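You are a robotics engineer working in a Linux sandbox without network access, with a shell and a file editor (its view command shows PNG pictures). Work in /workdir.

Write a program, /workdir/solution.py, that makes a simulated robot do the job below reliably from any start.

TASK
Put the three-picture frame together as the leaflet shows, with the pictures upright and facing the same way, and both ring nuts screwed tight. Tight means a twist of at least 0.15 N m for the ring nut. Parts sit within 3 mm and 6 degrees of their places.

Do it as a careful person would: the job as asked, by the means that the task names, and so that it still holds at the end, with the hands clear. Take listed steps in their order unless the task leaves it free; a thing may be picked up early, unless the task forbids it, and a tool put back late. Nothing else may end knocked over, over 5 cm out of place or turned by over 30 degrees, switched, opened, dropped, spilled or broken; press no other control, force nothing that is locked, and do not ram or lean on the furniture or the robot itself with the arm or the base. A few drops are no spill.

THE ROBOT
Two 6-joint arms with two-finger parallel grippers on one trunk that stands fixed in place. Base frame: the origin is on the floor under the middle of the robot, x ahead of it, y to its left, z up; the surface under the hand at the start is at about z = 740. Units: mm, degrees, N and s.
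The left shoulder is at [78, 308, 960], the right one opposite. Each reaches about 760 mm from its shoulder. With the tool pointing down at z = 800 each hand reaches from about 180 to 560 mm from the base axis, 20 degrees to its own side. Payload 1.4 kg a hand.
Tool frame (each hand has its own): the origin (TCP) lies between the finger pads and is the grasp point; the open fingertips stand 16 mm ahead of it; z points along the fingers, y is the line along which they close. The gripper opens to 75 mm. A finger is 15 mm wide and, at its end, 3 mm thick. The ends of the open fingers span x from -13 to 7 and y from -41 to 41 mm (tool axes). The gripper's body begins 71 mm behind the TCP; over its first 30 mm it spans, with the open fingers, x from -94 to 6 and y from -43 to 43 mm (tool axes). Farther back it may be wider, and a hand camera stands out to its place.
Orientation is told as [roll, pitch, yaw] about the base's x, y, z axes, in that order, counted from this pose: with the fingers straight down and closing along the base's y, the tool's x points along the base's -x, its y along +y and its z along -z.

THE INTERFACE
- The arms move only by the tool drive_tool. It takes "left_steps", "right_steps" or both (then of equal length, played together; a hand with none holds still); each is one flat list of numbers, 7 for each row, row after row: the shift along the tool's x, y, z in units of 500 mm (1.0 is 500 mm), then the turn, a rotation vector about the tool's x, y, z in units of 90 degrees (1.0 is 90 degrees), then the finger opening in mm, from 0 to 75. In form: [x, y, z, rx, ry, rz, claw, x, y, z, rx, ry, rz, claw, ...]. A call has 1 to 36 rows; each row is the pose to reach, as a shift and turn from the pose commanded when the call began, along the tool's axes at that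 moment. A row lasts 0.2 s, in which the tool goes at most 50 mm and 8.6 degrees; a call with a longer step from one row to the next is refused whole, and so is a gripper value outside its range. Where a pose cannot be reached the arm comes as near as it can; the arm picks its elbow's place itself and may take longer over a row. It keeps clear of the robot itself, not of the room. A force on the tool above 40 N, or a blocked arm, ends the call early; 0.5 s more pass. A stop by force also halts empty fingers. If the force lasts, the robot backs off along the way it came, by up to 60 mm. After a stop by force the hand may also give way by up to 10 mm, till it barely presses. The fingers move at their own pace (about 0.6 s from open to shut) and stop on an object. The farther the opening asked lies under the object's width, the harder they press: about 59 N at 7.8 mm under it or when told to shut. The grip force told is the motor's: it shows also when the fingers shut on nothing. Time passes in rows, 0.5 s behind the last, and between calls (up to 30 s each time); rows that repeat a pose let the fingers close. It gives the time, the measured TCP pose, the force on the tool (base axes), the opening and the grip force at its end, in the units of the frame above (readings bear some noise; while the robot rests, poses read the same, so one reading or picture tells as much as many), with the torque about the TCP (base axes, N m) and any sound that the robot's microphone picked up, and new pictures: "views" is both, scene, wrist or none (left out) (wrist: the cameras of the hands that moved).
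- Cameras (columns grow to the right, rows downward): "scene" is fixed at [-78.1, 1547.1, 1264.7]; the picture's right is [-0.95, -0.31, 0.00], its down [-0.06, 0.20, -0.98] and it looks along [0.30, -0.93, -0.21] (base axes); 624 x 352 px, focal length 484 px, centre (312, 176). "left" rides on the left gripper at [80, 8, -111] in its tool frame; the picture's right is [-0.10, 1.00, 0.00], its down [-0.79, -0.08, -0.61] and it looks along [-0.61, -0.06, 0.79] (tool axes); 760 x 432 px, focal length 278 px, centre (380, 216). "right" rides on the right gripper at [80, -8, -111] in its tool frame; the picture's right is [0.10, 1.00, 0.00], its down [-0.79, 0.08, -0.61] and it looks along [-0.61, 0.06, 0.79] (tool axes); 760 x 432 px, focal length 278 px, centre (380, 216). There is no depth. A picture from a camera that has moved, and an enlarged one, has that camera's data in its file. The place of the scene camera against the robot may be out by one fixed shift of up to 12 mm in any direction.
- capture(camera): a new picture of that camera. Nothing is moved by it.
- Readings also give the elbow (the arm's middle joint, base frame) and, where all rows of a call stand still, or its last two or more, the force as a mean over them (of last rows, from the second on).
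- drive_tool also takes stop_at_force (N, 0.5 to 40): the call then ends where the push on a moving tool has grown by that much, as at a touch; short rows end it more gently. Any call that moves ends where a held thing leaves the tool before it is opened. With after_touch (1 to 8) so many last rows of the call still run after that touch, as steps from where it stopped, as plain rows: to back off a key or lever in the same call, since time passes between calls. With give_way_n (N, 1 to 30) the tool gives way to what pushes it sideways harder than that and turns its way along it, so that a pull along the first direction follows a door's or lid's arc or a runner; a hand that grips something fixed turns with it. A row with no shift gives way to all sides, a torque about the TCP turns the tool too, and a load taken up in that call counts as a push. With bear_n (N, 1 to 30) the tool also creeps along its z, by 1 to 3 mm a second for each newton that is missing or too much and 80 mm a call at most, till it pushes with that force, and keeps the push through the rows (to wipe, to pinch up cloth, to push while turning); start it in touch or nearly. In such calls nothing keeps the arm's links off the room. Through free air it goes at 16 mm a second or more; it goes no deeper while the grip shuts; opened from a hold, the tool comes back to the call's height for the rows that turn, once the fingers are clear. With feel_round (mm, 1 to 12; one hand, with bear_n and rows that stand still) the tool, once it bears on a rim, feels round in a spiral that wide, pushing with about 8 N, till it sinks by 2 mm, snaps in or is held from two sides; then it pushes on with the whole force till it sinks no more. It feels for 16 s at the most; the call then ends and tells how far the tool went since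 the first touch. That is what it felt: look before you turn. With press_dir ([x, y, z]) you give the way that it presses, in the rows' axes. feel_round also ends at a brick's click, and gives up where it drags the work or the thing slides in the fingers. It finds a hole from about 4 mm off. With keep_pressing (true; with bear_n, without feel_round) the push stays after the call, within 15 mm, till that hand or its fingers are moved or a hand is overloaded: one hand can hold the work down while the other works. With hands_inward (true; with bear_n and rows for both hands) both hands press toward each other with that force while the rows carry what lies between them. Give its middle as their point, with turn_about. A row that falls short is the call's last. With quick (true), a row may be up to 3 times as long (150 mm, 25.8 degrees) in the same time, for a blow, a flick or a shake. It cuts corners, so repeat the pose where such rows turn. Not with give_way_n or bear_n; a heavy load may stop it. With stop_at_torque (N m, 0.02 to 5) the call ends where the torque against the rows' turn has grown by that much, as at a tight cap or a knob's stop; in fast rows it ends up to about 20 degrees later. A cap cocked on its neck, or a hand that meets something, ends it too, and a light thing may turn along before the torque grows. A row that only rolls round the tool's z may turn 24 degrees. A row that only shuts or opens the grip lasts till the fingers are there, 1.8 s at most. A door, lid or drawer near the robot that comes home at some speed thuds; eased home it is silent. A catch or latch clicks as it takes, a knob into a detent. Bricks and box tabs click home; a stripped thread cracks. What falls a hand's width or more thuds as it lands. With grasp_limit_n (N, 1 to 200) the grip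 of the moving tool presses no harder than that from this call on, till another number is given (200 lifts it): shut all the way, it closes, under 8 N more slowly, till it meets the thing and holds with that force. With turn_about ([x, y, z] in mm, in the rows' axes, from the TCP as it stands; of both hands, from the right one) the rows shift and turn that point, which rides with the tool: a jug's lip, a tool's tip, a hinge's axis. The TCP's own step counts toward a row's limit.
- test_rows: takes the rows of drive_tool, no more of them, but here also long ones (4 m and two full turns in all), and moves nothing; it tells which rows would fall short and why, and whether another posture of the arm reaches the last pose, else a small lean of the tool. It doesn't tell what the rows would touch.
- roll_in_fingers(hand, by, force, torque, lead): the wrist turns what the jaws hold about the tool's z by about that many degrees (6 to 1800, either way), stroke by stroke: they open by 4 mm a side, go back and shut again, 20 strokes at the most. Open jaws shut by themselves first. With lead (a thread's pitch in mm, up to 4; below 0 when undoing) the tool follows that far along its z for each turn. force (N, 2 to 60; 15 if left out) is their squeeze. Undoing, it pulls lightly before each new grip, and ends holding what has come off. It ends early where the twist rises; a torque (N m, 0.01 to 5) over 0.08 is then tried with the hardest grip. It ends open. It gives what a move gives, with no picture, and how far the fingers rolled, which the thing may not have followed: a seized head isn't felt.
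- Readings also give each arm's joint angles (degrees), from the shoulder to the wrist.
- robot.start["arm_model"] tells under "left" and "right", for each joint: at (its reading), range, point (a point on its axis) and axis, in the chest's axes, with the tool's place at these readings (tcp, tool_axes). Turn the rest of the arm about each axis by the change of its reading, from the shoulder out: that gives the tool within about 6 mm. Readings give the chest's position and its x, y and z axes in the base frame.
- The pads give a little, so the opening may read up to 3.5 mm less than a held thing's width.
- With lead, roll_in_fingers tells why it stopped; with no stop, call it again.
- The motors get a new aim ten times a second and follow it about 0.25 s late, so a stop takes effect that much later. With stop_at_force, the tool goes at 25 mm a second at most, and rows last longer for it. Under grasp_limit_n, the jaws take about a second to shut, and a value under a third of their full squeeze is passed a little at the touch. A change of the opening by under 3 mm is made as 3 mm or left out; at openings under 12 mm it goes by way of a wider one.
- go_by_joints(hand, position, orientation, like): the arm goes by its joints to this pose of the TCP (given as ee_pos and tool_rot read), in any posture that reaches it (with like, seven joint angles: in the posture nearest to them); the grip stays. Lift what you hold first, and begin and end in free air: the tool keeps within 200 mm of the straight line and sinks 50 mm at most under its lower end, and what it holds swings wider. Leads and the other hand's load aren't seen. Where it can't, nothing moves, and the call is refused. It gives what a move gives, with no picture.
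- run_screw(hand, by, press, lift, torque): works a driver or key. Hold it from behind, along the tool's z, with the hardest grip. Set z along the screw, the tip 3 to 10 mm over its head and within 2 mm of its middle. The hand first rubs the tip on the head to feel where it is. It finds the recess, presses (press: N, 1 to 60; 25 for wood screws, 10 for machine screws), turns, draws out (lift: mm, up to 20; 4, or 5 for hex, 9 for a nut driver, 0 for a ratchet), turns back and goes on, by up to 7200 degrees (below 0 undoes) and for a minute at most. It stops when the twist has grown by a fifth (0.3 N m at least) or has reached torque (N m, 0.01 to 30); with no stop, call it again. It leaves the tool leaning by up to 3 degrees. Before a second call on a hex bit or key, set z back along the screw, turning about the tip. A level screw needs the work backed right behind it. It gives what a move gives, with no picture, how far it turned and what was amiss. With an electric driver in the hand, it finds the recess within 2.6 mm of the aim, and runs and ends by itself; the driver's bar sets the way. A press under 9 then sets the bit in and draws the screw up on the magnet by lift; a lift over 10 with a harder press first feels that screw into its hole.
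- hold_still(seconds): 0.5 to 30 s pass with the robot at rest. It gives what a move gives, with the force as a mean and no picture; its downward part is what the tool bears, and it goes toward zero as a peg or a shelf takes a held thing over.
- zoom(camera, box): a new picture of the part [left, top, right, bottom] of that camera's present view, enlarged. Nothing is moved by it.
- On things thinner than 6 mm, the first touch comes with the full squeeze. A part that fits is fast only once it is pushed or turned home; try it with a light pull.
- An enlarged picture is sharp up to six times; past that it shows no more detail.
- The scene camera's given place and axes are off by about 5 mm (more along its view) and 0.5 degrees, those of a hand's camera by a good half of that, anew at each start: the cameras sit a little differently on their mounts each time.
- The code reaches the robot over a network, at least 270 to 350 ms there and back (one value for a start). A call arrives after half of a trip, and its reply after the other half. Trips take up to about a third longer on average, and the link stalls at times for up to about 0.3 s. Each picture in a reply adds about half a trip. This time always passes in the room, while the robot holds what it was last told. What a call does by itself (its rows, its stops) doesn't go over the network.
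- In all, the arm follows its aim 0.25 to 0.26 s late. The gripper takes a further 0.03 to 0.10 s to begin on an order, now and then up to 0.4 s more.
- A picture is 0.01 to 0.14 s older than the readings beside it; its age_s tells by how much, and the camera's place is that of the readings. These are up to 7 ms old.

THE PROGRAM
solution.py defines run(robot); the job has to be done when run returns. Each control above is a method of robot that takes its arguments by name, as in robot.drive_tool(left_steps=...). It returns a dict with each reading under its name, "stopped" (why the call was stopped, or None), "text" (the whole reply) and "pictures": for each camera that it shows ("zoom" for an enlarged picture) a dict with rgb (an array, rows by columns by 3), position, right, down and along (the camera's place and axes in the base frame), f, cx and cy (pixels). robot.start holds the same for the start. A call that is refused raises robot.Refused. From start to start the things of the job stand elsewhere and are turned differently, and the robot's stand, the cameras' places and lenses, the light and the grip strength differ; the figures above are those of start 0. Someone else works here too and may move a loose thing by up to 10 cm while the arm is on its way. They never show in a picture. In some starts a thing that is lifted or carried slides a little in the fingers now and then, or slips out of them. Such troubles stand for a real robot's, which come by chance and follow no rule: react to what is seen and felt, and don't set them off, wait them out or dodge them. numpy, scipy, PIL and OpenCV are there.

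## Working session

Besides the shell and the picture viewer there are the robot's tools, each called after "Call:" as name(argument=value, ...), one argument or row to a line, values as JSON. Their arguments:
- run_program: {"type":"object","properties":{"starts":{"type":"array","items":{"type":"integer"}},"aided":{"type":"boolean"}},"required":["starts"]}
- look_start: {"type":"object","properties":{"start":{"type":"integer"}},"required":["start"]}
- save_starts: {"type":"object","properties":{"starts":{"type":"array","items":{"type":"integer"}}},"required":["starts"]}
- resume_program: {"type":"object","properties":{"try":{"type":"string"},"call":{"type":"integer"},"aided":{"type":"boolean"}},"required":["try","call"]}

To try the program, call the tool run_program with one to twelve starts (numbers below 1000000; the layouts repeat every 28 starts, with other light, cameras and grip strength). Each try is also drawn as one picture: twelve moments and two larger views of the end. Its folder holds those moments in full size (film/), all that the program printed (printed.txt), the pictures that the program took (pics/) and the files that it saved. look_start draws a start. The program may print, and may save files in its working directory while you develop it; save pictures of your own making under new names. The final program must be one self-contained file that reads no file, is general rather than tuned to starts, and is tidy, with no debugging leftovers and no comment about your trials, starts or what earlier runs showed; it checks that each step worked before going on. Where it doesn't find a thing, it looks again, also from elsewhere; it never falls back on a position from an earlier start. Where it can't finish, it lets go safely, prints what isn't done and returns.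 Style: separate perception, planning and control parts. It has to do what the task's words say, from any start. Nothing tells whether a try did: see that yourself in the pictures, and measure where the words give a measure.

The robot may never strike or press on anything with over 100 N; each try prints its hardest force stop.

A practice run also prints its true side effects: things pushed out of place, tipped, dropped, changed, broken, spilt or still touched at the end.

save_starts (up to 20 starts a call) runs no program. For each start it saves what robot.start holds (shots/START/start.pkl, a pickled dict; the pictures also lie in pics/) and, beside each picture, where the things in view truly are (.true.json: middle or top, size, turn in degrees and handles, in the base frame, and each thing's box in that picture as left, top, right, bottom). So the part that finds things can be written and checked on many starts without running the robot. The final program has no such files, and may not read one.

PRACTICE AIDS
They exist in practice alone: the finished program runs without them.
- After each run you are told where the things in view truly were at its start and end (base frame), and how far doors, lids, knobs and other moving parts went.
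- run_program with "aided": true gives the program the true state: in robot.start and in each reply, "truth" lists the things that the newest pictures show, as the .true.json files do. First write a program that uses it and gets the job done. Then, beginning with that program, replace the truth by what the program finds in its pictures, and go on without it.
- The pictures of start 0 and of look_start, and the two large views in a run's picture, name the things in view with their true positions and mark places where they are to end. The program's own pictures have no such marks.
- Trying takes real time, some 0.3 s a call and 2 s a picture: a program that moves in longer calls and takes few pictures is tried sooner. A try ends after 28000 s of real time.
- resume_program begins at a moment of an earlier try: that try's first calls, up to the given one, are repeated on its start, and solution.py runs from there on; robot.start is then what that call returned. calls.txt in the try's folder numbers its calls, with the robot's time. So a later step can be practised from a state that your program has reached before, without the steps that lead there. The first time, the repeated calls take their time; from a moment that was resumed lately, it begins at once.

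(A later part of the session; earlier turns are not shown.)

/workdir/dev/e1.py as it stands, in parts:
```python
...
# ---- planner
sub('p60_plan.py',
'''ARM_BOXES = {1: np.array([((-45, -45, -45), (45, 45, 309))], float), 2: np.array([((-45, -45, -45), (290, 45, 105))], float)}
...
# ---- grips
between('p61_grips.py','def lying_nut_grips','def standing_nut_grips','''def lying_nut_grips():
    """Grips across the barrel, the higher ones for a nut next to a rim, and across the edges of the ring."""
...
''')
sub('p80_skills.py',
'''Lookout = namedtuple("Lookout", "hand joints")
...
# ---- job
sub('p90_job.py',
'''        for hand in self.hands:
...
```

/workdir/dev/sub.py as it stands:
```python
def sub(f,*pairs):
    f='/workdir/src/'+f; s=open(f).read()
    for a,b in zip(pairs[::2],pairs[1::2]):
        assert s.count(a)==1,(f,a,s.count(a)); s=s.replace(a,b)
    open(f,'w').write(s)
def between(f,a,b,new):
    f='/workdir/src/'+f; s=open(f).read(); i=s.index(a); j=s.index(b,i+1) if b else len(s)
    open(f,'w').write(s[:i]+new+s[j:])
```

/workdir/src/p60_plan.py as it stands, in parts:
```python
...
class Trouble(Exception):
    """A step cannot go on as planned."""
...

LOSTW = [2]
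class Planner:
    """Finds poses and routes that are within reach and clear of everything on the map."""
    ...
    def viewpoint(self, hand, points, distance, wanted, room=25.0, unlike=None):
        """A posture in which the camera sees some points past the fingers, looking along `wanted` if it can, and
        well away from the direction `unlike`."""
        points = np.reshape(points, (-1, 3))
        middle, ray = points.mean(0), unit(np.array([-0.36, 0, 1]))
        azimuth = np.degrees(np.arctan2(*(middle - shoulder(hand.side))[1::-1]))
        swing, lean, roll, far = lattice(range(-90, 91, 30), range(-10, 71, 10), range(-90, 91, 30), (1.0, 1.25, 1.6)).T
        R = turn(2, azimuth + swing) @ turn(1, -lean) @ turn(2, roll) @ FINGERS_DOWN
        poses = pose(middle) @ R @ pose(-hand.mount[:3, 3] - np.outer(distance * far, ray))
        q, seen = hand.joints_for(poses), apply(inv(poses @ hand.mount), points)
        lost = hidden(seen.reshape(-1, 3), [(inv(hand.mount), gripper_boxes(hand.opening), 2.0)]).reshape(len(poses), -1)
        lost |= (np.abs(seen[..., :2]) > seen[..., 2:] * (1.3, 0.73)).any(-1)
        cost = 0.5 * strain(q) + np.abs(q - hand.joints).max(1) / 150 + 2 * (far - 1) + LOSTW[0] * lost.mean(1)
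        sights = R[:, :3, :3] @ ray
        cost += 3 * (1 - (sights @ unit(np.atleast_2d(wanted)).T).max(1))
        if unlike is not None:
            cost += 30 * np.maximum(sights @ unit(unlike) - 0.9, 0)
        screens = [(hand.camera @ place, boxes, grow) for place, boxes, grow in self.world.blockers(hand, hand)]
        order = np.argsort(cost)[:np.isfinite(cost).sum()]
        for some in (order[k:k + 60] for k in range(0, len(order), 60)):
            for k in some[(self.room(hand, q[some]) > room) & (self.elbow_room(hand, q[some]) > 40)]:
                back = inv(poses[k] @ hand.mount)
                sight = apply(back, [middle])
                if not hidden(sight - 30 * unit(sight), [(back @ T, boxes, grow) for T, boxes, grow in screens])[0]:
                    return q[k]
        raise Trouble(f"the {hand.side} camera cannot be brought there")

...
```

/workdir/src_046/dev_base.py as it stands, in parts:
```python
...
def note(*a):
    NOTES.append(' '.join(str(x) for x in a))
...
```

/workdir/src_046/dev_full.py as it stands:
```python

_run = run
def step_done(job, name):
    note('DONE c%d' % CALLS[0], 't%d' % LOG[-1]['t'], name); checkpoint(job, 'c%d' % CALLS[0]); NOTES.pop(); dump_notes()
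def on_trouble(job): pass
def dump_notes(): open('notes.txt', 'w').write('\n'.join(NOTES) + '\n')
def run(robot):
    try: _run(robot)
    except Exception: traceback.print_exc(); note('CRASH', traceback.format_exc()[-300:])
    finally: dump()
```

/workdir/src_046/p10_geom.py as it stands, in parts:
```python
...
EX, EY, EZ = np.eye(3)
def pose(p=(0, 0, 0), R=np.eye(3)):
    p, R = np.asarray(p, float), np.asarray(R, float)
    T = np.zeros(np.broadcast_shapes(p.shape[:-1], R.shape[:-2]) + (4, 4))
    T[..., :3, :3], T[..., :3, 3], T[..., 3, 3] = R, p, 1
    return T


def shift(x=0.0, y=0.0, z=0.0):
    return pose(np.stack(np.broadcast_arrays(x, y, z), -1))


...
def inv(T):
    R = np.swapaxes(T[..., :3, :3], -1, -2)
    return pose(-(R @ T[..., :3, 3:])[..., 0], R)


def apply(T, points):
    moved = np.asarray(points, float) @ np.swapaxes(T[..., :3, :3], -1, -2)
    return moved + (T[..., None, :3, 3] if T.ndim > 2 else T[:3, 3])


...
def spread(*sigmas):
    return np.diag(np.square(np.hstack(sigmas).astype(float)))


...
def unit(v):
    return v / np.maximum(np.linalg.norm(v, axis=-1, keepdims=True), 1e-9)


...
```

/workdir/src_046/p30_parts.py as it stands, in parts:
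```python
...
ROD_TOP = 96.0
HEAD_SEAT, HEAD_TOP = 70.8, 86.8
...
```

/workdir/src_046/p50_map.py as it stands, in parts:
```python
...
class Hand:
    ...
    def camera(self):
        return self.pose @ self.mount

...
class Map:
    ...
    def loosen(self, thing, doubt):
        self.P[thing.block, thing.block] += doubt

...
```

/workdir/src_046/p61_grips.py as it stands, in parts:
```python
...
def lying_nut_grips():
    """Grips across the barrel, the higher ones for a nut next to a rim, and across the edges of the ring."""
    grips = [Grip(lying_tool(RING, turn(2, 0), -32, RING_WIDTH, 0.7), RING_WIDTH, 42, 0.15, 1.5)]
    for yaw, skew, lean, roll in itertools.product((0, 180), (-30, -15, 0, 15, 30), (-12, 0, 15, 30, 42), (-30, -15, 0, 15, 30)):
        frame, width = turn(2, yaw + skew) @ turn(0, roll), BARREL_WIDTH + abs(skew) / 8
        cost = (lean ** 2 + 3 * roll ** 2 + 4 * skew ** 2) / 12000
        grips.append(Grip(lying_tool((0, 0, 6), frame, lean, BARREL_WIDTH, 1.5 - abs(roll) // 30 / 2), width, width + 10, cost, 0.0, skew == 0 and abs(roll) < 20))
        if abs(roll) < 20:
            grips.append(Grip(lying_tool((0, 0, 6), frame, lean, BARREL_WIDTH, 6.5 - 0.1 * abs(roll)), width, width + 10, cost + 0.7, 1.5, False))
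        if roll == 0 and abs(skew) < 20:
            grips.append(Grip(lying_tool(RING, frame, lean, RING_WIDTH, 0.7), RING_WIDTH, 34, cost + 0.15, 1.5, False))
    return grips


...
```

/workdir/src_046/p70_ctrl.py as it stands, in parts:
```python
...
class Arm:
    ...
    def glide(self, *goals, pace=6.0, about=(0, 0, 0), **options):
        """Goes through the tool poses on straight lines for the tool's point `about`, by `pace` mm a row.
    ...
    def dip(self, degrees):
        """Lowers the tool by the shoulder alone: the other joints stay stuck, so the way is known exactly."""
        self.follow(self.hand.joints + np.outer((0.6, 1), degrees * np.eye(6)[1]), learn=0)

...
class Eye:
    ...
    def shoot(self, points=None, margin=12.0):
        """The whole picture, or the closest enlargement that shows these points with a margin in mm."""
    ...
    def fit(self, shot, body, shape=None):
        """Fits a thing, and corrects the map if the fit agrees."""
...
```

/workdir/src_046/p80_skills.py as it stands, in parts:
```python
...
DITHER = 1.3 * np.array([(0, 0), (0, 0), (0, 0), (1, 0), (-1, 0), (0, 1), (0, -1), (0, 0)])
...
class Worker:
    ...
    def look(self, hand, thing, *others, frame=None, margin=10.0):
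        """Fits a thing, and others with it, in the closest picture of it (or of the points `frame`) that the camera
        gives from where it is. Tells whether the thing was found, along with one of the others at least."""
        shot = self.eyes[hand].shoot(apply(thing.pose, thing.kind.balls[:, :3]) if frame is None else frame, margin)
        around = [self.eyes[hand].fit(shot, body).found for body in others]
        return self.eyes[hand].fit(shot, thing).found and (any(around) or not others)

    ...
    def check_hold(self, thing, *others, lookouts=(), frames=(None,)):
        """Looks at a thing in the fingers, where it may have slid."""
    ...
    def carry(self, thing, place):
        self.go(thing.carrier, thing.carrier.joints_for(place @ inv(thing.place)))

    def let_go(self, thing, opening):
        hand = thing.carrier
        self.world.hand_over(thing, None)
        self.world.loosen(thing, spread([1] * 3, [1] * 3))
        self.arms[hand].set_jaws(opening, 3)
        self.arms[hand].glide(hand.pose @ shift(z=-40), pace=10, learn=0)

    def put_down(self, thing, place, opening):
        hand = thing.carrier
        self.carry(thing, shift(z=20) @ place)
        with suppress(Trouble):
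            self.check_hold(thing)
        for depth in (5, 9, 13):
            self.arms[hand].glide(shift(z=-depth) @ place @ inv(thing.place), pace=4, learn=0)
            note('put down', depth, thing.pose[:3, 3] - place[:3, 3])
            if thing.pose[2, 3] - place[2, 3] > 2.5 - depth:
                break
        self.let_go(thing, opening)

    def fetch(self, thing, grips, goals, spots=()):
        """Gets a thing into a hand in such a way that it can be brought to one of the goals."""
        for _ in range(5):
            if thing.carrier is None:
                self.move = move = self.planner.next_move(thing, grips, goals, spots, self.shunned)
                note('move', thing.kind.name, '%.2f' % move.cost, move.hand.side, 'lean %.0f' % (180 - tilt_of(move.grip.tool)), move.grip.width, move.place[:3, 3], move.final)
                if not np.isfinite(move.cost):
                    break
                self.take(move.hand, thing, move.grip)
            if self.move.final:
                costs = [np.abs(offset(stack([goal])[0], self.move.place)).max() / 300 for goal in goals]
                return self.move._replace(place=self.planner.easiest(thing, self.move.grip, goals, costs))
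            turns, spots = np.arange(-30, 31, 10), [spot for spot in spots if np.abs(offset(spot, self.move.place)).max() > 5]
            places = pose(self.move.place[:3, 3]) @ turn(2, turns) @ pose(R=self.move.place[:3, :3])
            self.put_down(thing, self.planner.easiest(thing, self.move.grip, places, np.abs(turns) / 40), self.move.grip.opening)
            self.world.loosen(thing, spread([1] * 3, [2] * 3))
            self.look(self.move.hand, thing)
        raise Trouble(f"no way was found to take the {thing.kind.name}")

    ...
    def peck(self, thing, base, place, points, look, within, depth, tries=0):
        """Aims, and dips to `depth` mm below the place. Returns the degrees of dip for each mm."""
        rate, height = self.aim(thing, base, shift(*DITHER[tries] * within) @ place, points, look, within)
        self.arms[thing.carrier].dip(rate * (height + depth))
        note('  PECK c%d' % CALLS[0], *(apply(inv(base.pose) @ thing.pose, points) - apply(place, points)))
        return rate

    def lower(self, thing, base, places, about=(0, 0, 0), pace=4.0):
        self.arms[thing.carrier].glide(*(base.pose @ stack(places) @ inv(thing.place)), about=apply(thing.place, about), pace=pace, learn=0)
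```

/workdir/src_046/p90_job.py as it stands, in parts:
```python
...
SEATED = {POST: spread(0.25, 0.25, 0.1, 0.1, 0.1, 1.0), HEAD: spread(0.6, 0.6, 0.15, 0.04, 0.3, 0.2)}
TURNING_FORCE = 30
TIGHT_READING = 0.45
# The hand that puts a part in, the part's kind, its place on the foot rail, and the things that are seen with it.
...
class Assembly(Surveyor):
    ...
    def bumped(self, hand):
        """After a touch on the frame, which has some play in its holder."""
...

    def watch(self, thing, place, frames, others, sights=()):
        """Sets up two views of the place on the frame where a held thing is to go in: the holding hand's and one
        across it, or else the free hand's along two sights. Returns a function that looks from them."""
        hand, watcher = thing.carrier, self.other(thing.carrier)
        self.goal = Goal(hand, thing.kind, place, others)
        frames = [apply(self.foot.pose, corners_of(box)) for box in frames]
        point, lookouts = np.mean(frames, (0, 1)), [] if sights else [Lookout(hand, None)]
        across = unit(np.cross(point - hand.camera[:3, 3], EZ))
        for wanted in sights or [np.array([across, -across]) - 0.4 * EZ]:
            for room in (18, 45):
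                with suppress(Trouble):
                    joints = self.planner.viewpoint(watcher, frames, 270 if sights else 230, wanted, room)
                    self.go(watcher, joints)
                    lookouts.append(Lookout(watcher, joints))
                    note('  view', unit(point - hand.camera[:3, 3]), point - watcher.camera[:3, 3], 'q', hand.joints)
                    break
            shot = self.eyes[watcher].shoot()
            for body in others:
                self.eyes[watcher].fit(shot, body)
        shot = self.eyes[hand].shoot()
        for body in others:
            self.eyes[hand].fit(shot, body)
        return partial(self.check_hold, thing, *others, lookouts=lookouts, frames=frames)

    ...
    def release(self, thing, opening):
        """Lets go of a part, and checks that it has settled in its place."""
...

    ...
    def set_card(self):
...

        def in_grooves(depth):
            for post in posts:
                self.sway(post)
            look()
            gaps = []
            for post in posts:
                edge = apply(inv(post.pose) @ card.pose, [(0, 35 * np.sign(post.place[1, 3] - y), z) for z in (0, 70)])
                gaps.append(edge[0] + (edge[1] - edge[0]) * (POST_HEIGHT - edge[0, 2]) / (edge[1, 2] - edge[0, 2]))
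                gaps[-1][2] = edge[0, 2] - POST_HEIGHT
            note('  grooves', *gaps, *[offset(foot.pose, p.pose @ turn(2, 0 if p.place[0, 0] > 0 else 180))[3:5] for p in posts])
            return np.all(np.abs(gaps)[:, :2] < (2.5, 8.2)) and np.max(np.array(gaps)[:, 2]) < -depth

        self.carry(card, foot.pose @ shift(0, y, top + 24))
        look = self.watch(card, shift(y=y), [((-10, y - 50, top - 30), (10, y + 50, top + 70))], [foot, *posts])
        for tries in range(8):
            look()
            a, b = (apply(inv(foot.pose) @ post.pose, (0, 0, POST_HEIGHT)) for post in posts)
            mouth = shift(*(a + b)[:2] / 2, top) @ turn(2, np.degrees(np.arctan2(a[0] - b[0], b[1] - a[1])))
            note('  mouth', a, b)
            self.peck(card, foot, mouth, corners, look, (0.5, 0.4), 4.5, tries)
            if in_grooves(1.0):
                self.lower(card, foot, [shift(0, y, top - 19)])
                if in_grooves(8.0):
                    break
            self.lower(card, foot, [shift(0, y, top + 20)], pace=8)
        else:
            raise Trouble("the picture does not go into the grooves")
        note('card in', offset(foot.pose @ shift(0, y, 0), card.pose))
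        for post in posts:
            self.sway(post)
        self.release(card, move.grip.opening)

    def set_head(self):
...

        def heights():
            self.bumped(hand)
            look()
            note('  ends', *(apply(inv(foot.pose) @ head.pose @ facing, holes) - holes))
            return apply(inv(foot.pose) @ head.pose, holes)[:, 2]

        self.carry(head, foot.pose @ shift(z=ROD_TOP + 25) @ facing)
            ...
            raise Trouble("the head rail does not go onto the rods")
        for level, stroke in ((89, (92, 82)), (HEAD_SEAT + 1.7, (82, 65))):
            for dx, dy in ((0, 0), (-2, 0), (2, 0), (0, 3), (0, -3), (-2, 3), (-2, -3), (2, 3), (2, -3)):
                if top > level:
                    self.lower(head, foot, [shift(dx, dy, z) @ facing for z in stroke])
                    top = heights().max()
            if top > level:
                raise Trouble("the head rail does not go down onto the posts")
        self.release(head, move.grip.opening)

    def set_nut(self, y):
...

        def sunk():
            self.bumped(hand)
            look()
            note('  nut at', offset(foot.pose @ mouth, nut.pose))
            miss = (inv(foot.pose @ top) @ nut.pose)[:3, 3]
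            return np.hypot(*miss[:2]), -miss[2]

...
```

```bash
cd /workdir && W=190 ./nt 047_start86 | awk '/picture 1/{f=1} f' | grep -v "  aim\|level" | head -50; grep -h grooves runs/04[67]_*/notes.txt | cut -c1-130 | head -70
```

```text
DONE c283 t526 picture 1
move picture 0.01 right lean 25 70.00 [412.44 -48.01 830.74] True
  near [-0.46 -0.89 -1.82 -0.27 0.58 -0.17]
take picture right miss [-0.28 0.83 0.79 -0.46 -0.14 0.18] width 68.80
  view [0.71 0.06 -0.70] [31.20 -252.04 -136.06] q [39.23 23.14 86.28 48.00 107.64 31.18]
  mouth [0.25 40.19 75.99] [-0.02 121.49 75.99]
  PECK c310 [-0.52 -0.38 -0.97] [-0.61 -0.39 -2.14]
  grooves [-0.71 5.14 -1.08] [-0.48 -5.70 -2.21] [0.10 0.21] [0.20 -0.08]
  grooves [0.25 5.45 0.25] [11.67 0.49 1.27] [-3.93 8.36] [0.25 0.16]
  mouth [12.17 46.29 75.00] [0.18 121.20 75.96]
  PECK c327 [0.52 0.89 0.51] [0.46 0.88 -0.07]
  grooves [12.05 10.36 0.57] [-0.13 -2.35 -0.03] [0.31 0.01] [-0.17 0.69]
  mouth [0.04 39.85 75.99] [0.76 121.67 75.99]
  PECK c342 [-0.01 -0.62 -1.26] [-0.02 -0.62 -2.00]
  grooves [-0.71 5.22 -1.10] [0.13 -6.04 -1.81] [0.24 0.40] [0.14 0.27]
  grooves [0.17 5.04 0.03] [11.15 0.32 1.04] [-4.01 7.36] [0.24 0.14]
  mouth [10.78 46.51 75.16] [0.17 121.19 75.97]
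  PECK c359 [2.09 1.01 0.70] [1.69 0.95 -0.13]
  grooves [12.26 11.02 0.96] [0.72 -2.33 0.21] [0.49 0.15] [-0.50 1.06]
  mouth [0.25 39.63 75.98] [1.48 122.09 75.92]
  PECK c371 [-0.69 -0.27 -1.05] [-0.82 -0.27 -1.77]
  grooves [-0.93 5.81 -1.14] [0.02 -5.77 -1.89] [0.44 0.32] [0.09 0.35]
  grooves [0.13 6.13 -0.24] [1.96 -4.52 0.33] [-2.24 8.05] [-1.78 6.76]
  mouth [11.80 43.79 75.14] [9.92 124.59 75.43]
  PECK c390 [1.67 2.07 1.02] [1.47 2.06 0.16]
  grooves [13.02 11.64 1.12] [9.55 -1.17 0.42] [0.29 0.06] [-0.64 1.13]
  mouth [0.14 39.85 75.98] [1.19 122.17 75.95]
  PECK c410 [0.08 -1.15 -1.65] [-0.00 -1.16 -2.72]
  grooves [-0.35 5.20 -1.50] [0.04 -6.44 -2.56] [0.37 0.36] [0.06 0.73]
  grooves [0.42 4.78 -0.83] [1.37 -4.20 -0.00] [-4.95 7.67] [-3.48 7.40]
  mouth [11.37 47.93 74.94] [10.99 126.94 75.21]
  PECK c425 [-0.02 -0.39 1.24] [-0.11 -0.39 0.38]
  grooves [10.58 12.64 1.26] [10.34 0.61 0.49] [0.49 0.23] [0.05 0.23]
TROUBLE c428 the picture does not go into the grooves
  view [0.68 0.07 -0.73] [-26.38 -280.62 -62.98] q [38.80 26.71 81.23 53.16 107.00 30.07]
  mouth [0.32 39.56 75.98] [0.24 121.34 75.97]
  PECK c456 [-0.56 -0.14 -1.25] [-0.03 -0.16 -2.83]
  grooves [-0.23 5.66 -1.47] [0.07 -5.91 -2.93] [0.45 -0.01] [0.16 0.08]
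  grooves [0.53 5.84 -1.05] [1.16 -4.57 -0.55] [-2.42 6.42] [-1.84 6.07]
  mouth [9.57 44.23 75.39] [8.84 124.52 75.51]
  PECK c472 [1.23 1.13 1.12] [0.83 1.11 -0.31]
  grooves [11.15 11.10 1.29] [9.60 -0.67 -0.02] [0.30 -0.07] [0.06 0.28]
  mouth [-0.14 39.88 75.99] [0.29 121.42 75.97]
  PECK c487 [-0.12 -0.09 -1.77] [0.18 -0.10 -2.92]
  grooves [-0.36 5.69 -1.84] [0.28 -5.50 -2.94] [0.32 0.21] [0.20 0.19]
  grooves [0.18 5.43 -0.76] [2.25 -4.36 0.55] [-4.28 7.65] [-3.24 6.77]
  mouth [11.47 46.62 75.04] [10.01 125.96 75.35]
  PECK c515 [2.48 1.37 1.03] [2.09 1.36 -0.08]
  grooves [13.44 12.89 1.35] [9.61 -0.48 0.44] [0.36 0.04] [-0.88 1.59]
  mouth [0.09 39.79 75.98] [1.83 122.44 75.91]
  grooves [0.71 -6.17 -4.92] [0.06 5.31 -3.19] [0.20 -0.02] [0.01 -0.29]
  grooves [0.07 -5.35 -18.27] [-0.56 6.97 -18.43] [0.32 0.92] [-0.49 0.52]
  grooves [0.35 -5.45 -4.90] [-0.12 6.50 -6.84] [0.23 0.06] [-0.22 -0.35]
  grooves [-0.30 -7.19 -22.34] [-0.42 5.76 -22.51] [0.02 0.59] [-1.08 0.39]
  grooves [0.06 -5.18 -3.18] [0.03 6.04 -4.51] [-0.15 -0.45] [-0.17 -0.49]
  grooves [-0.24 -6.16 -20.27] [-0.38 5.31 -20.28] [-0.21 0.37] [-0.39 0.19]
  grooves [-0.19 -6.05 -2.81] [-0.26 -5.78 -2.97] [0.21 -0.28] [-0.12 0.37]
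  grooves [-1.01 -5.86 -19.80] [0.15 -5.79 -19.63] [0.11 0.84] [-0.05 1.81]
  grooves [-0.32 5.35 -1.61] [-0.24 -5.98 -2.36] [0.21 -0.41] [0.10 -0.37]
  grooves [-0.04 5.48 -21.80] [0.11 -5.76 -21.30] [0.31 -0.38] [0.26 -0.45]
  grooves [-0.67 -4.96 -3.87] [0.03 6.18 -4.79] [-0.20 -0.94] [-0.15 -0.86]
  grooves [-0.45 -5.74 -20.35] [0.19 5.48 -20.52] [-0.21 0.03] [-0.15 0.10]
  grooves [-0.11 -5.59 -6.22] [0.15 -6.71 -7.84] [0.82 -1.07] [0.02 -1.36]
  grooves [-0.58 -5.86 -19.89] [0.06 -5.31 -20.31] [0.05 0.21] [-0.02 0.14]
  grooves [-0.19 5.38 -2.84] [-0.09 -5.96 -4.48] [0.30 -0.46] [0.20 -0.54]
  grooves [0.24 6.69 -18.97] [0.26 -5.11 -19.45] [0.27 0.12] [-0.13 0.17]
  grooves [0.25 -5.12 -3.00] [0.16 6.32 -4.62] [0.04 -0.13] [-0.17 -0.49]
  grooves [0.14 -5.14 -17.82] [0.16 5.93 -18.26] [-0.16 0.19] [-0.08 -0.10]
  grooves [-0.26 -5.75 -2.08] [-0.04 5.54 -3.01] [0.24 -0.37] [0.20 -0.63]
  grooves [-0.10 -6.12 -15.76] [-0.20 5.36 -15.97] [0.04 0.19] [-0.07 -0.23]
  grooves [-0.38 -5.36 -2.98] [0.57 5.58 -3.49] [0.27 -0.46] [0.41 0.22]
  grooves [-1.03 -6.66 -19.51] [-0.16 5.65 -19.48] [0.29 0.61] [-0.48 1.21]
  grooves [0.49 5.51 -4.47] [0.15 5.90 -4.90] [0.00 -1.03] [-0.09 -0.63]
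  grooves [0.34 5.93 -20.71] [-0.56 5.49 -20.72] [-0.14 0.31] [-0.23 0.13]
  grooves [1.05 -5.07 -0.64] [0.31 6.03 -2.10] [0.03 0.19] [0.06 -0.32]
  grooves [0.39 -5.40 -2.44] [0.33 5.99 -3.54] [0.06 -0.05] [-0.07 -0.73]
  grooves [-0.22 -5.59 -21.39] [-0.28 5.17 -21.30] [-0.18 0.27] [0.09 0.12]
  grooves [0.11 -5.51 -5.98] [-0.27 -6.37 -6.80] [0.61 -0.40] [0.11 -0.19]
  grooves [-0.78 -7.49 -17.47] [-0.08 -5.64 -17.07] [0.47 0.09] [-0.81 0.81]
  grooves [-0.23 5.33 -3.60] [0.44 6.47 -4.89] [0.36 -0.14] [-0.10 0.12]
  grooves [-0.85 5.46 -19.79] [0.71 6.45 -20.43] [0.32 0.00] [-0.16 0.28]
  grooves [-0.63 -5.08 -4.18] [0.23 -6.39 -4.34] [0.27 -1.24] [0.12 -1.06]
  grooves [-0.99 -5.58 -20.81] [0.89 -5.25 -20.81] [-0.01 -1.14] [0.31 -1.03]
  grooves [-0.20 6.01 1.78] [-0.49 -4.87 1.52] [0.21 0.29] [0.36 0.19]
  grooves [0.51 5.28 -4.41] [0.26 -6.10 -5.37] [0.57 -0.64] [0.36 -0.69]
  grooves [0.45 5.72 -19.45] [0.53 -5.00 -19.53] [0.16 0.21] [0.40 0.19]
  grooves [-0.14 5.35 -7.84] [0.11 6.38 -9.20] [0.23 -1.33] [-0.16 -1.12]
  grooves [-0.20 6.58 -18.32] [0.16 5.67 -18.47] [-0.31 0.17] [-1.02 0.45]
  grooves [-0.12 -5.16 -2.54] [0.09 6.57 -3.94] [0.42 -0.32] [0.07 -0.59]
  grooves [-1.09 -5.46 -21.82] [-0.72 6.50 -22.52] [0.77 -1.10] [0.25 -1.01]
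  grooves [0.65 -5.49 -0.94] [0.52 5.98 -2.13] [0.51 0.28] [0.24 0.31]
  grooves [-0.49 -5.56 -0.83] [-0.32 5.94 -1.74] [0.72 0.10] [0.44 0.24]
  grooves [0.50 -5.85 -3.48] [0.63 5.91 -4.02] [0.78 -0.02] [0.34 0.20]
  grooves [-0.48 -7.54 -20.62] [-0.15 5.34 -20.26] [0.66 0.19] [-0.53 0.47]
  grooves [0.34 -5.41 -2.69] [0.46 6.82 -4.16] [0.35 -0.74] [-0.35 -0.45]
  grooves [-0.33 -5.94 -19.93] [0.09 5.43 -20.39] [-0.09 -0.11] [-0.19 0.28]
  grooves [-0.43 -5.74 -5.43] [-0.18 5.71 -6.65] [0.19 -0.32] [0.06 -0.32]
  grooves [-0.92 -6.67 -22.56] [-0.85 5.01 -23.04] [0.10 0.19] [-0.23 -0.01]
  grooves [0.07 -5.69 -5.44] [0.23 5.72 -6.77] [0.32 -0.35] [0.16 -0.70]
  grooves [0.12 -7.03 -21.13] [0.03 5.00 -21.85] [0.24 0.12] [-0.29 -0.06]
  grooves [0.05 -5.15 -2.96] [0.37 6.59 -4.47] [0.34 -0.62] [-0.08 -0.46]
  grooves [-0.19 -5.08 -18.36] [-0.67 5.52 -19.05] [-0.16 -0.37] [0.18 -0.37]
  grooves [0.61 5.24 -4.53] [0.23 -5.84 -5.66] [0.11 -1.47] [0.12 -1.53]
  grooves [1.26 5.38 -21.47] [0.75 -5.32 -21.89] [-0.03 -1.24] [0.24 -1.18]
  grooves [0.21 5.74 -4.73] [-0.23 -5.98 -6.17] [0.51 -0.59] [0.11 -0.40]
  grooves [0.32 6.29 -19.18] [0.49 -5.09 -20.07] [0.21 -0.17] [0.10 -0.02]
  grooves [-0.60 5.50 -0.77] [-0.15 -5.14 -0.80] [-0.12 0.51] [0.22 0.17]
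  grooves [1.77 5.61 -5.02] [-0.02 -5.34 -4.87] [0.11 -1.32] [0.23 -0.21]
  grooves [1.92 5.43 -18.99] [-0.11 -5.93 -18.91] [0.34 -1.90] [0.25 -0.62]
  grooves [-0.25 5.38 -3.44] [-0.03 -5.91 -5.03] [0.19 -0.07] [0.11 -0.45]
  grooves [1.26 6.61 -23.11] [1.32 -4.89 -23.62] [-0.01 0.47] [-0.22 0.25]
  grooves [0.77 5.17 -4.61] [-0.96 -6.83 -5.19] [0.85 -0.96] [0.24 -0.09]
  grooves [0.70 5.27 -19.41] [-0.34 -6.25 -19.47] [0.52 -0.47] [0.26 0.23]
  grooves [0.58 -5.17 -0.97] [-0.62 -6.07 -1.60] [-0.13 0.14] [-0.20 0.53]
  grooves [0.02 -5.20 -5.13] [-0.19 -5.98 -6.36] [-0.10 -0.67] [-0.12 -0.33]
  grooves [-0.05 -5.67 -20.50] [-0.03 -5.33 -20.74] [-0.20 0.19] [-0.09 0.50]
  grooves [-0.37 5.13 -2.17] [-0.11 6.02 -2.84] [0.07 -0.33] [0.11 -0.49]
  grooves [0.16 5.43 -19.88] [-0.39 5.38 -19.82] [-0.11 -0.19] [0.11 -0.03]
  grooves [0.62 -5.94 -3.70] [-0.79 -5.86 -4.98] [0.46 0.05] [-0.02 0.31]
  grooves [-1.16 -6.39 -20.37] [1.37 -5.27 -20.78] [0.12 0.12] [-0.25 0.34]
```

```bash
cd /workdir && grep -h "put down" runs/047_start86/notes.txt; echo; grep -h "put down" runs/04[67]_*/notes.txt runs/03[789]_*/notes.txt | cut -c1-60 | sort -k3,3n | awk '{print $3, $6}' | tr -d ']' | tr '\n' ';'
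```

```text
put down 5 [-0.56 -0.14 -0.49]
put down 5 [-0.40 -0.45 -1.17]
put down 5 [-0.38 0.52 -1.79]
put down 5 [2.40 -0.76 11.32]

5 -0.83;5 1.54;5 -1.11;5 -0.99;5 -0.72;5 -0.92;5 -1.34;5 -1.11;5 -4.30;5 -0.68;5 0.50;5 -0.78;5 0.62;5 -0.36;5 -1.96;5 -0.77;5 0.04;5 -1.55;5 -0.36;5 0.04;5 -1.16;5 2.91;5 0.68;5 -0.12;5 -0.43;5 -0.36;5 -0.18;5 -1.54;5 -0.18;5 -0.33;5 -0.79;5 -1.07;5 -0.90;5 -1.17;5 -0.23;5 -1.03;5 -1.26;5 -0.87;5 -0.60;5 -0.39;5 -0.86;5 0.22;5 -1.79;5 0.11;5 -0.08;5 -1.17;5 -0.37;5 0.02;5 -1.32;5 -1.23;5 -0.34;5 -1.08;5 -1.23;5 -0.76;5 -0.34;5 -0.71;5 -0.59;5 -1.08;5 -0.49;5 -0.78;5 -1.37;5 -1.00;5 -1.27;5 -1.56;5 -2.17;5 -1.46;5 -1.04;5 -2.47;5 -0.46;5 -1.94;5 -1.89;5 -1.56;5 -0.40;5 -2.02;5 -1.06;5 -0.79;5 -0.75;5 -1.95;5 -1.13;5 -0.23;5 -0.51;5 -1.68;5 -1.05;5 -0.04;5 -1.40;5 -2.27;5 -1.22;5 -0.39;5 -0.60;5 0.65;5 0.57;5 -0.01;5 -0.17;5 -1.07;5 -0.73;5 -2.01;5 -0.65;5 -0.95;5 -1.41;5 -0.24;5 -1.60;5 -1.78;5 -1.72;5 -0.04;5 -1.82;5 -0.83;5 -0.94;5 -1.45;5 2.34;5 -0.69;5 -2.07;5 -0.87;5 -1.41;5 -0.32;5 -1.53;5 1.03;5 -0.86;5 1.49;5 -0.02;5 0.42;5 -1.67;5 0.54;5 -0.90;5 -0.77;5 -0.05;5 -0.25;5 -0.32;5 0.72;5 -1.40;5 -1.62;5 -1.11;5 -0.28;5 -0.92;5 -0.77;5 -2.03;5 -1.69;5 -0.03;5 -1.24;5 -1.19;5 0.35;5 -0.70;5 -0.41;5 -0.56;5 0.23;5 0.44;5 -0.75;5 -0.69;5 -0.71;5 -1.28;5 0.91;5 -1.67;5 -0.07;5 -0.71;5 0.09;5 0.53;5 -0.61;5 0.01;5 -0.89;5 -0.45;5 1.05;5 -0.36;5 0.04;5 -1.24;5 -0.87;5 -1.01;5 -1.47;5 0.01;5 -1.70;5 -0.61;5 0.40;5 -2.30;5 -0.01;5 -0.78;5 -0.14;5 0.13;5 1.15;5 1.40;5 -0.16;5 0.59;5 -1.79;5 -0.56;5 0.23;5 -2.09;5 -1.86;5 -1.41;5 -0.99;5 -0.69;5 -0.48;5 -0.79;5 -1.27;5 -2.33;5 -0.01;5 0.11;5 -0.33;5 0.30;5 -0.54;5 -1.35;5 0.38;5 -1.63;5 -0.16;5 -1.43;5 -0.61;5 -0.94;5 -1.28;5 2.19;5 0.05;5 -0.55;5 -0.24;5 1.55;5 -0.44;5 -0.55;5 -0.28;5 -0.40;5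 -1.28;5 -0.58;5 -0.37;5 -2.65;5 -1.95;5 -1.24;5 -0.93;5 -0.73;5 -1.49;5 1.89;5 0.32;5 0.14;5 0.59;5 -0.63;5 -0.60;5 0.29;5 -0.09;5 -0.84;5 -0.61;5 0.24;5 0.37;5 0.59;5 2.23;5 11.32;5 -1.59;5 0.52;5 -1.13;5 -1.15;5 -0.35;5 0.32;5 0.35;5 0.03;9 -4.38;9 -3.19;
```

```bash
cd /workdir && python3 - <<'E'
import sys
sys.path.insert(0,'dev')
from sub import *
sub('p60_plan.py', "LOSTW = [2]\n", "", "LOSTW[0] * lost.mean(1)", "4 * lost.mean(1)")
sub('p61_grips.py', "cost = (lean ** 2 + 3 * roll ** 2 + 4 * skew ** 2) / 12000\n", "cost = (lean ** 2 + 3 * roll ** 2 + 4 * skew ** 2) / 12000 + 0.4 * (lean > 40)\n")
sub('p90_job.py',
"""        across = unit(np.cross(point - hand.camera[:3, 3], EZ))
""",
"""        across, before = unit(np.cross(point - hand.camera[:3, 3], EZ)), None
""",
"""270 if sights else 230, wanted, room)""", """270 if sights else 230, wanted, room, before)""",
"""            shot = self.eyes[watcher].shoot()
            for body in others:
                self.eyes[watcher].fit(shot, body)
""",
"""            shot, before = self.eyes[watcher].shoot(), point - watcher.camera[:3, 3]
            for body in others:
                self.eyes[watcher].fit(shot, body)
""",
"""        def in_grooves(depth):
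            for post in posts:
""",
"""        def sunk():
            \"\"\"How deep the higher corner is between the posts; nought if an edge is not in line with its groove.\"\"\"
            self.bumped(move.hand)
            for post in posts:
""",
"""            return np.all(np.abs(gaps)[:, :2] < (2.5, 8.2)) and np.max(np.array(gaps)[:, 2]) < -depth
""",
"""            return -np.max(gaps, 0)[2] * np.all(np.abs(gaps)[:, :2] < (2.5, 8.2))
""",
"""            self.peck(card, foot, mouth, corners, look, (0.5, 0.4), 4.5, tries)
            if in_grooves(1.0):
                self.lower(card, foot, [shift(0, y, top - 19)])
                if in_grooves(8.0):
                    break
            self.lower(card, foot, [shift(0, y, top + 20)], pace=8)
""",
"""            rate = self.peck(card, foot, mouth, corners, look, (0.5, 0.4), 4.5, tries)
            depth = sunk()
            if 0.3 < depth < 3:
                self.arms[move.hand].dip(4 * rate)
                depth = sunk()
            if depth >= 3:
                self.lower(card, foot, [shift(0, y, top - 19)])
                if sunk() > 8:
                    break
            self.lower(card, foot, [shift(0, y, top + 20)], pace=8)
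            self.world.loosen(card, spread(0, 0, 0, 0, 0, 2))
""")
between('p90_job.py', "        for tries in range(8):\n            self.peck(head,", "        self.release(head, move.grip.opening)",
"""        for tries in range(8):
            self.peck(head, foot, shift(z=ROD_TOP) @ facing, holes, look, (0.9, 0.7), 9, tries)
            if height() < ROD_TOP - 1.7 and pressed(89, (92, 82), WIGGLES[:2]):
                break
            self.lower(head, foot, [shift(z=ROD_TOP + 20) @ facing], pace=8)
        else:
            raise Trouble("the head rail does not go onto the rods")
        if not pressed(HEAD_SEAT + 1.7, (82, 65), WIGGLES):
            raise Trouble("the head rail does not go down onto the posts")
""")
sub('p90_job.py',
"""        def heights():
            self.bumped(hand)
            look()
            note('  ends', *(apply(inv(foot.pose) @ head.pose @ facing, holes) - holes))
            return apply(inv(foot.pose) @ head.pose, holes)[:, 2]
""",
"""        def height():
            self.bumped(hand)
            look()
            note('  ends', *(apply(inv(foot.pose) @ head.pose @ facing, holes) - holes))
            return apply(inv(foot.pose) @ head.pose, holes)[:, 2].max()

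        def pressed(level, stroke, wiggles):
            \"\"\"Pushes the rail down, a little aside where it sticks; tells whether both ends come below the level.\"\"\"
            for dx, dy in wiggles:
                if apply(inv(foot.pose) @ head.pose, holes)[:, 2].max() < level:
                    return True
                self.lower(head, foot, [shift(dx, dy, z) @ facing for z in stroke])
                if height() < level:
                    return True
            return False
""",
"""TURNING_FORCE = 30
""", """WIGGLES = ((0, 0), (-2, 0), (2, 0), (0, 3), (0, -3), (-2, 3), (-2, -3), (2, 3), (2, -3))
TURNING_FORCE = 30
""")
between('p80_skills.py', "    def put_down(self, thing, place, opening):", "    def fetch(",
'''    def put_down(self, thing, place, opening):
        """Lowers a thing till it is stopped, and tries a little to the side where that happens too early."""
        arm = self.arms[thing.carrier]
        self.carry(thing, shift(z=20) @ place)
        for aside in 2 * DITHER[2:7]:
            if aside.any():
                arm.glide(shift(z=10) @ thing.carrier.pose, shift(*aside, 20) @ place @ inv(thing.place), learn=0)
            with suppress(Trouble):
                self.check_hold(thing)
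            for depth in (5, 9, 13):
                arm.glide(shift(*aside, -depth) @ place @ inv(thing.place), pace=4, learn=0)
                note('put down', depth, thing.pose[:3, 3] - place[:3, 3])
                if thing.pose[2, 3] - place[2, 3] > 2.5 - depth:
                    break
            if thing.pose[2, 3] - place[2, 3] < 6:
                break
        self.let_go(thing, opening)

''')
E
grep -h "ends" runs/04[67]_*/notes.txt | cut -c1-70 | head -60
```

```text
  ends [-0.00 -0.51 93.29] [-0.45 -0.59 86.55]
  ends [0.03 -0.42 75.33] [-0.60 -0.43 72.40]
  ends [0.47 0.63 70.98] [0.20 0.63 71.70]
  ends [-0.66 0.15 90.09] [-0.55 0.12 86.15]
  ends [0.19 0.02 82.60] [0.69 -0.22 70.99]
  ends [-0.18 0.42 71.05] [0.72 0.41 71.50]
  ends [0.78 -0.24 91.35] [-0.26 -0.27 95.82]
  ends [0.20 0.02 95.84] [0.15 0.02 95.32]
  ends [0.65 -0.17 95.61] [0.24 -0.17 95.32]
  ends [-0.23 -0.98 89.33] [-0.32 -1.01 85.37]
  ends [0.71 -0.59 78.08] [0.95 -0.64 83.23]
  ends [1.18 -1.63 70.44] [1.64 -1.65 73.73]
  ends [0.92 -1.42 70.71] [1.16 -1.42 70.01]
  ends [-0.12 -0.32 91.24] [-0.31 -0.37 86.13]
  ends [0.21 -0.29 77.91] [0.26 -0.32 73.92]
  ends [0.32 0.43 70.66] [0.63 0.43 71.35]
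  ends [-0.83 0.32 88.06] [-1.49 0.26 93.88]
  ends [0.48 0.53 70.99] [-0.24 0.23 84.00]
  ends [1.12 0.54 68.89] [1.37 0.53 70.75]
  ends [-0.82 -0.16 88.59] [-1.67 -0.19 84.69]
  ends [0.68 0.43 71.05] [0.80 0.43 71.20]
  ends [-0.13 -0.62 92.09] [-0.31 -0.69 85.79]
  ends [-1.15 -0.03 77.94] [-1.29 -0.04 75.10]
  ends [-0.51 0.95 71.53] [-0.16 0.95 72.04]
  ends [-0.38 -0.08 92.59] [-0.65 -0.11 88.66]
  ends [-0.13 -0.44 74.25] [0.26 -0.45 75.87]
  ends [0.79 -0.46 71.01] [0.34 -0.46 71.41]
  ends [-0.77 -0.16 90.11] [-0.15 -0.17 88.11]
  ends [0.92 -1.88 76.82] [2.01 -1.88 76.05]
  ends [1.16 -0.30 70.66] [1.40 -0.30 70.20]
  ends [-0.70 -0.00 94.99] [-0.79 -0.06 89.28]
  ends [-0.20 -0.29 91.42] [-0.29 -0.33 86.65]
  ends [0.20 -0.11 76.36] [-0.19 -0.12 74.20]
  ends [0.08 0.20 71.12] [0.21 0.20 70.59]
  ends [-0.83 -0.52 88.29] [-0.28 -0.52 86.63]
  ends [0.42 -0.18 70.74] [1.13 -0.18 70.81]
  ends [-0.68 -0.05 88.10] [-0.69 -0.06 85.43]
  ends [0.85 0.32 70.60] [0.81 0.32 70.94]
  ends [-0.27 -0.40 89.37] [-0.67 -0.43 85.08]
  ends [0.13 -0.34 76.22] [-0.13 -0.34 75.27]
  ends [0.02 0.19 71.08] [0.50 0.19 71.44]
  ends [-0.29 -0.62 91.04] [-0.70 -0.65 86.74]
  ends [-0.19 -0.92 77.87] [0.01 -0.92 77.02]
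  ends [0.09 -0.13 70.94] [0.48 -0.13 71.30]
  ends [-0.01 0.55 94.21] [0.75 0.55 95.37]
  ends [0.11 -0.19 95.55] [0.36 -0.19 95.02]
  ends [0.83 -0.10 96.06] [0.70 -0.11 95.05]
  ends [0.61 -0.30 95.84] [0.76 -0.30 95.02]
  ends [-0.18 0.88 96.44] [-0.67 0.88 94.96]
  ends [-0.12 1.04 96.23] [0.69 1.04 95.16]
  ends [0.30 -0.99 95.59] [-0.38 -0.99 95.14]
  ends [0.18 -0.23 95.85] [-1.02 -0.23 94.97]
  ends [0.11 0.50 96.63] [0.24 0.50 94.71]
  ends [0.17 -0.20 96.52] [-0.25 -0.20 94.90]
  ends [-0.09 -0.28 96.30] [-0.34 -0.28 95.22]
  ends [0.35 -0.37 95.82] [0.83 -0.37 95.05]
  ends [-0.06 0.61 96.63] [-0.33 0.60 94.98]
  ends [0.29 1.82 96.77] [0.54 1.81 95.11]
  ends [0.28 -0.50 91.73] [1.07 -0.52 94.95]
  ends [-0.18 0.03 96.51] [-0.38 0.03 95.12]
```

```bash
cd /workdir && python3 - <<'E'
import sys
sys.path.insert(0,'dev')
from sub import *
between('p90_job.py', "        def height():\n", "        self.carry(head, foot.pose",
'''        def height():
            self.bumped(hand)
            look()
            note('  ends', *(apply(inv(foot.pose) @ head.pose @ facing, holes) - holes))
            return apply(inv(foot.pose) @ head.pose, holes)[:, 2].max()

        def press(top, level, stroke, wiggles):
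            """Pushes the rail down from `top` toward `level`, a little aside where it sticks; returns its height."""
            for dx, dy in wiggles:
                if top > level:
                    self.lower(head, foot, [shift(dx, dy, z) @ facing for z in stroke])
                    top = height()
            return top

''')
between('p90_job.py', "            if height() < ROD_TOP - 1.7 and", "        self.release(head, move.grip.opening)",
"""            top = height()
            if top < ROD_TOP - 1.7:
                top = press(top, 89, (92, 82), WIGGLES[:2])
            if top <= 89:
                break
            self.lower(head, foot, [shift(z=ROD_TOP + 20) @ facing], pace=8)
        else:
            raise Trouble("the head rail does not go onto the rods")
        if press(top, HEAD_SEAT + 1.7, (82, 65), WIGGLES) > HEAD_SEAT + 1.7:
            raise Trouble("the head rail does not go down onto the posts")
""")
E
./mk.sh src/dev_truth.py src/dev_full.py && sed -n '/def set_head/,/def set_nut/p' solution.py
```

```text
    def set_head(self):
        foot, head = self.foot, self.part(HEAD)[0]
        move = self.fetch(head, head_grips(), [foot.pose @ shift(z=np.array([70, 120])) @ turn(2, yaw) for yaw in (0, 180)], self.spots(head))
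        hand, facing = move.hand, turn(2, 0 if (inv(foot.pose) @ move.place)[0, 0] > 0 else 180)
        side, holes = -SENSE[hand.side], np.array([(0, -ROD, 0), (0, ROD, 0)])

        def height():
            self.bumped(hand)
            look()
            note('  ends', *(apply(inv(foot.pose) @ head.pose @ facing, holes) - holes))
            return apply(inv(foot.pose) @ head.pose, holes)[:, 2].max()

        def press(top, level, stroke, wiggles):
            """Pushes the rail down from `top` toward `level`, a little aside where it sticks; returns its height."""
            for dx, dy in wiggles:
                if top > level:
                    self.lower(head, foot, [shift(dx, dy, z) @ facing for z in stroke])
                    top = height()
            return top

        self.carry(head, foot.pose @ shift(z=ROD_TOP + 25) @ facing)
        self.check_hold(head)
        look = self.watch(head, shift(z=HEAD_SEAT) @ facing, [((-17, y - 25, 0), (17, y + 25, 125)) for y in (-125, 125)],
                          [foot], [(1, 0.7 * side, -0.5), (-0.35, side, -0.6)])
        self.world.loosen(head, spread(0, 12, 0, 0, 0, 0))
        look()
        for tries in range(8):
            self.peck(head, foot, shift(z=ROD_TOP) @ facing, holes, look, (0.9, 0.7), 9, tries)
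            top = height()
            if top < ROD_TOP - 1.7:
                top = press(top, 89, (92, 82), WIGGLES[:2])
            if top <= 89:
                break
            self.lower(head, foot, [shift(z=ROD_TOP + 20) @ facing], pace=8)
        else:
            raise Trouble("the head rail does not go onto the rods")
        if press(top, HEAD_SEAT + 1.7, (82, 65), WIGGLES) > HEAD_SEAT + 1.7:
            raise Trouble("the head rail does not go down onto the posts")
        self.release(head, move.grip.opening)

    def set_nut(self, y):
```

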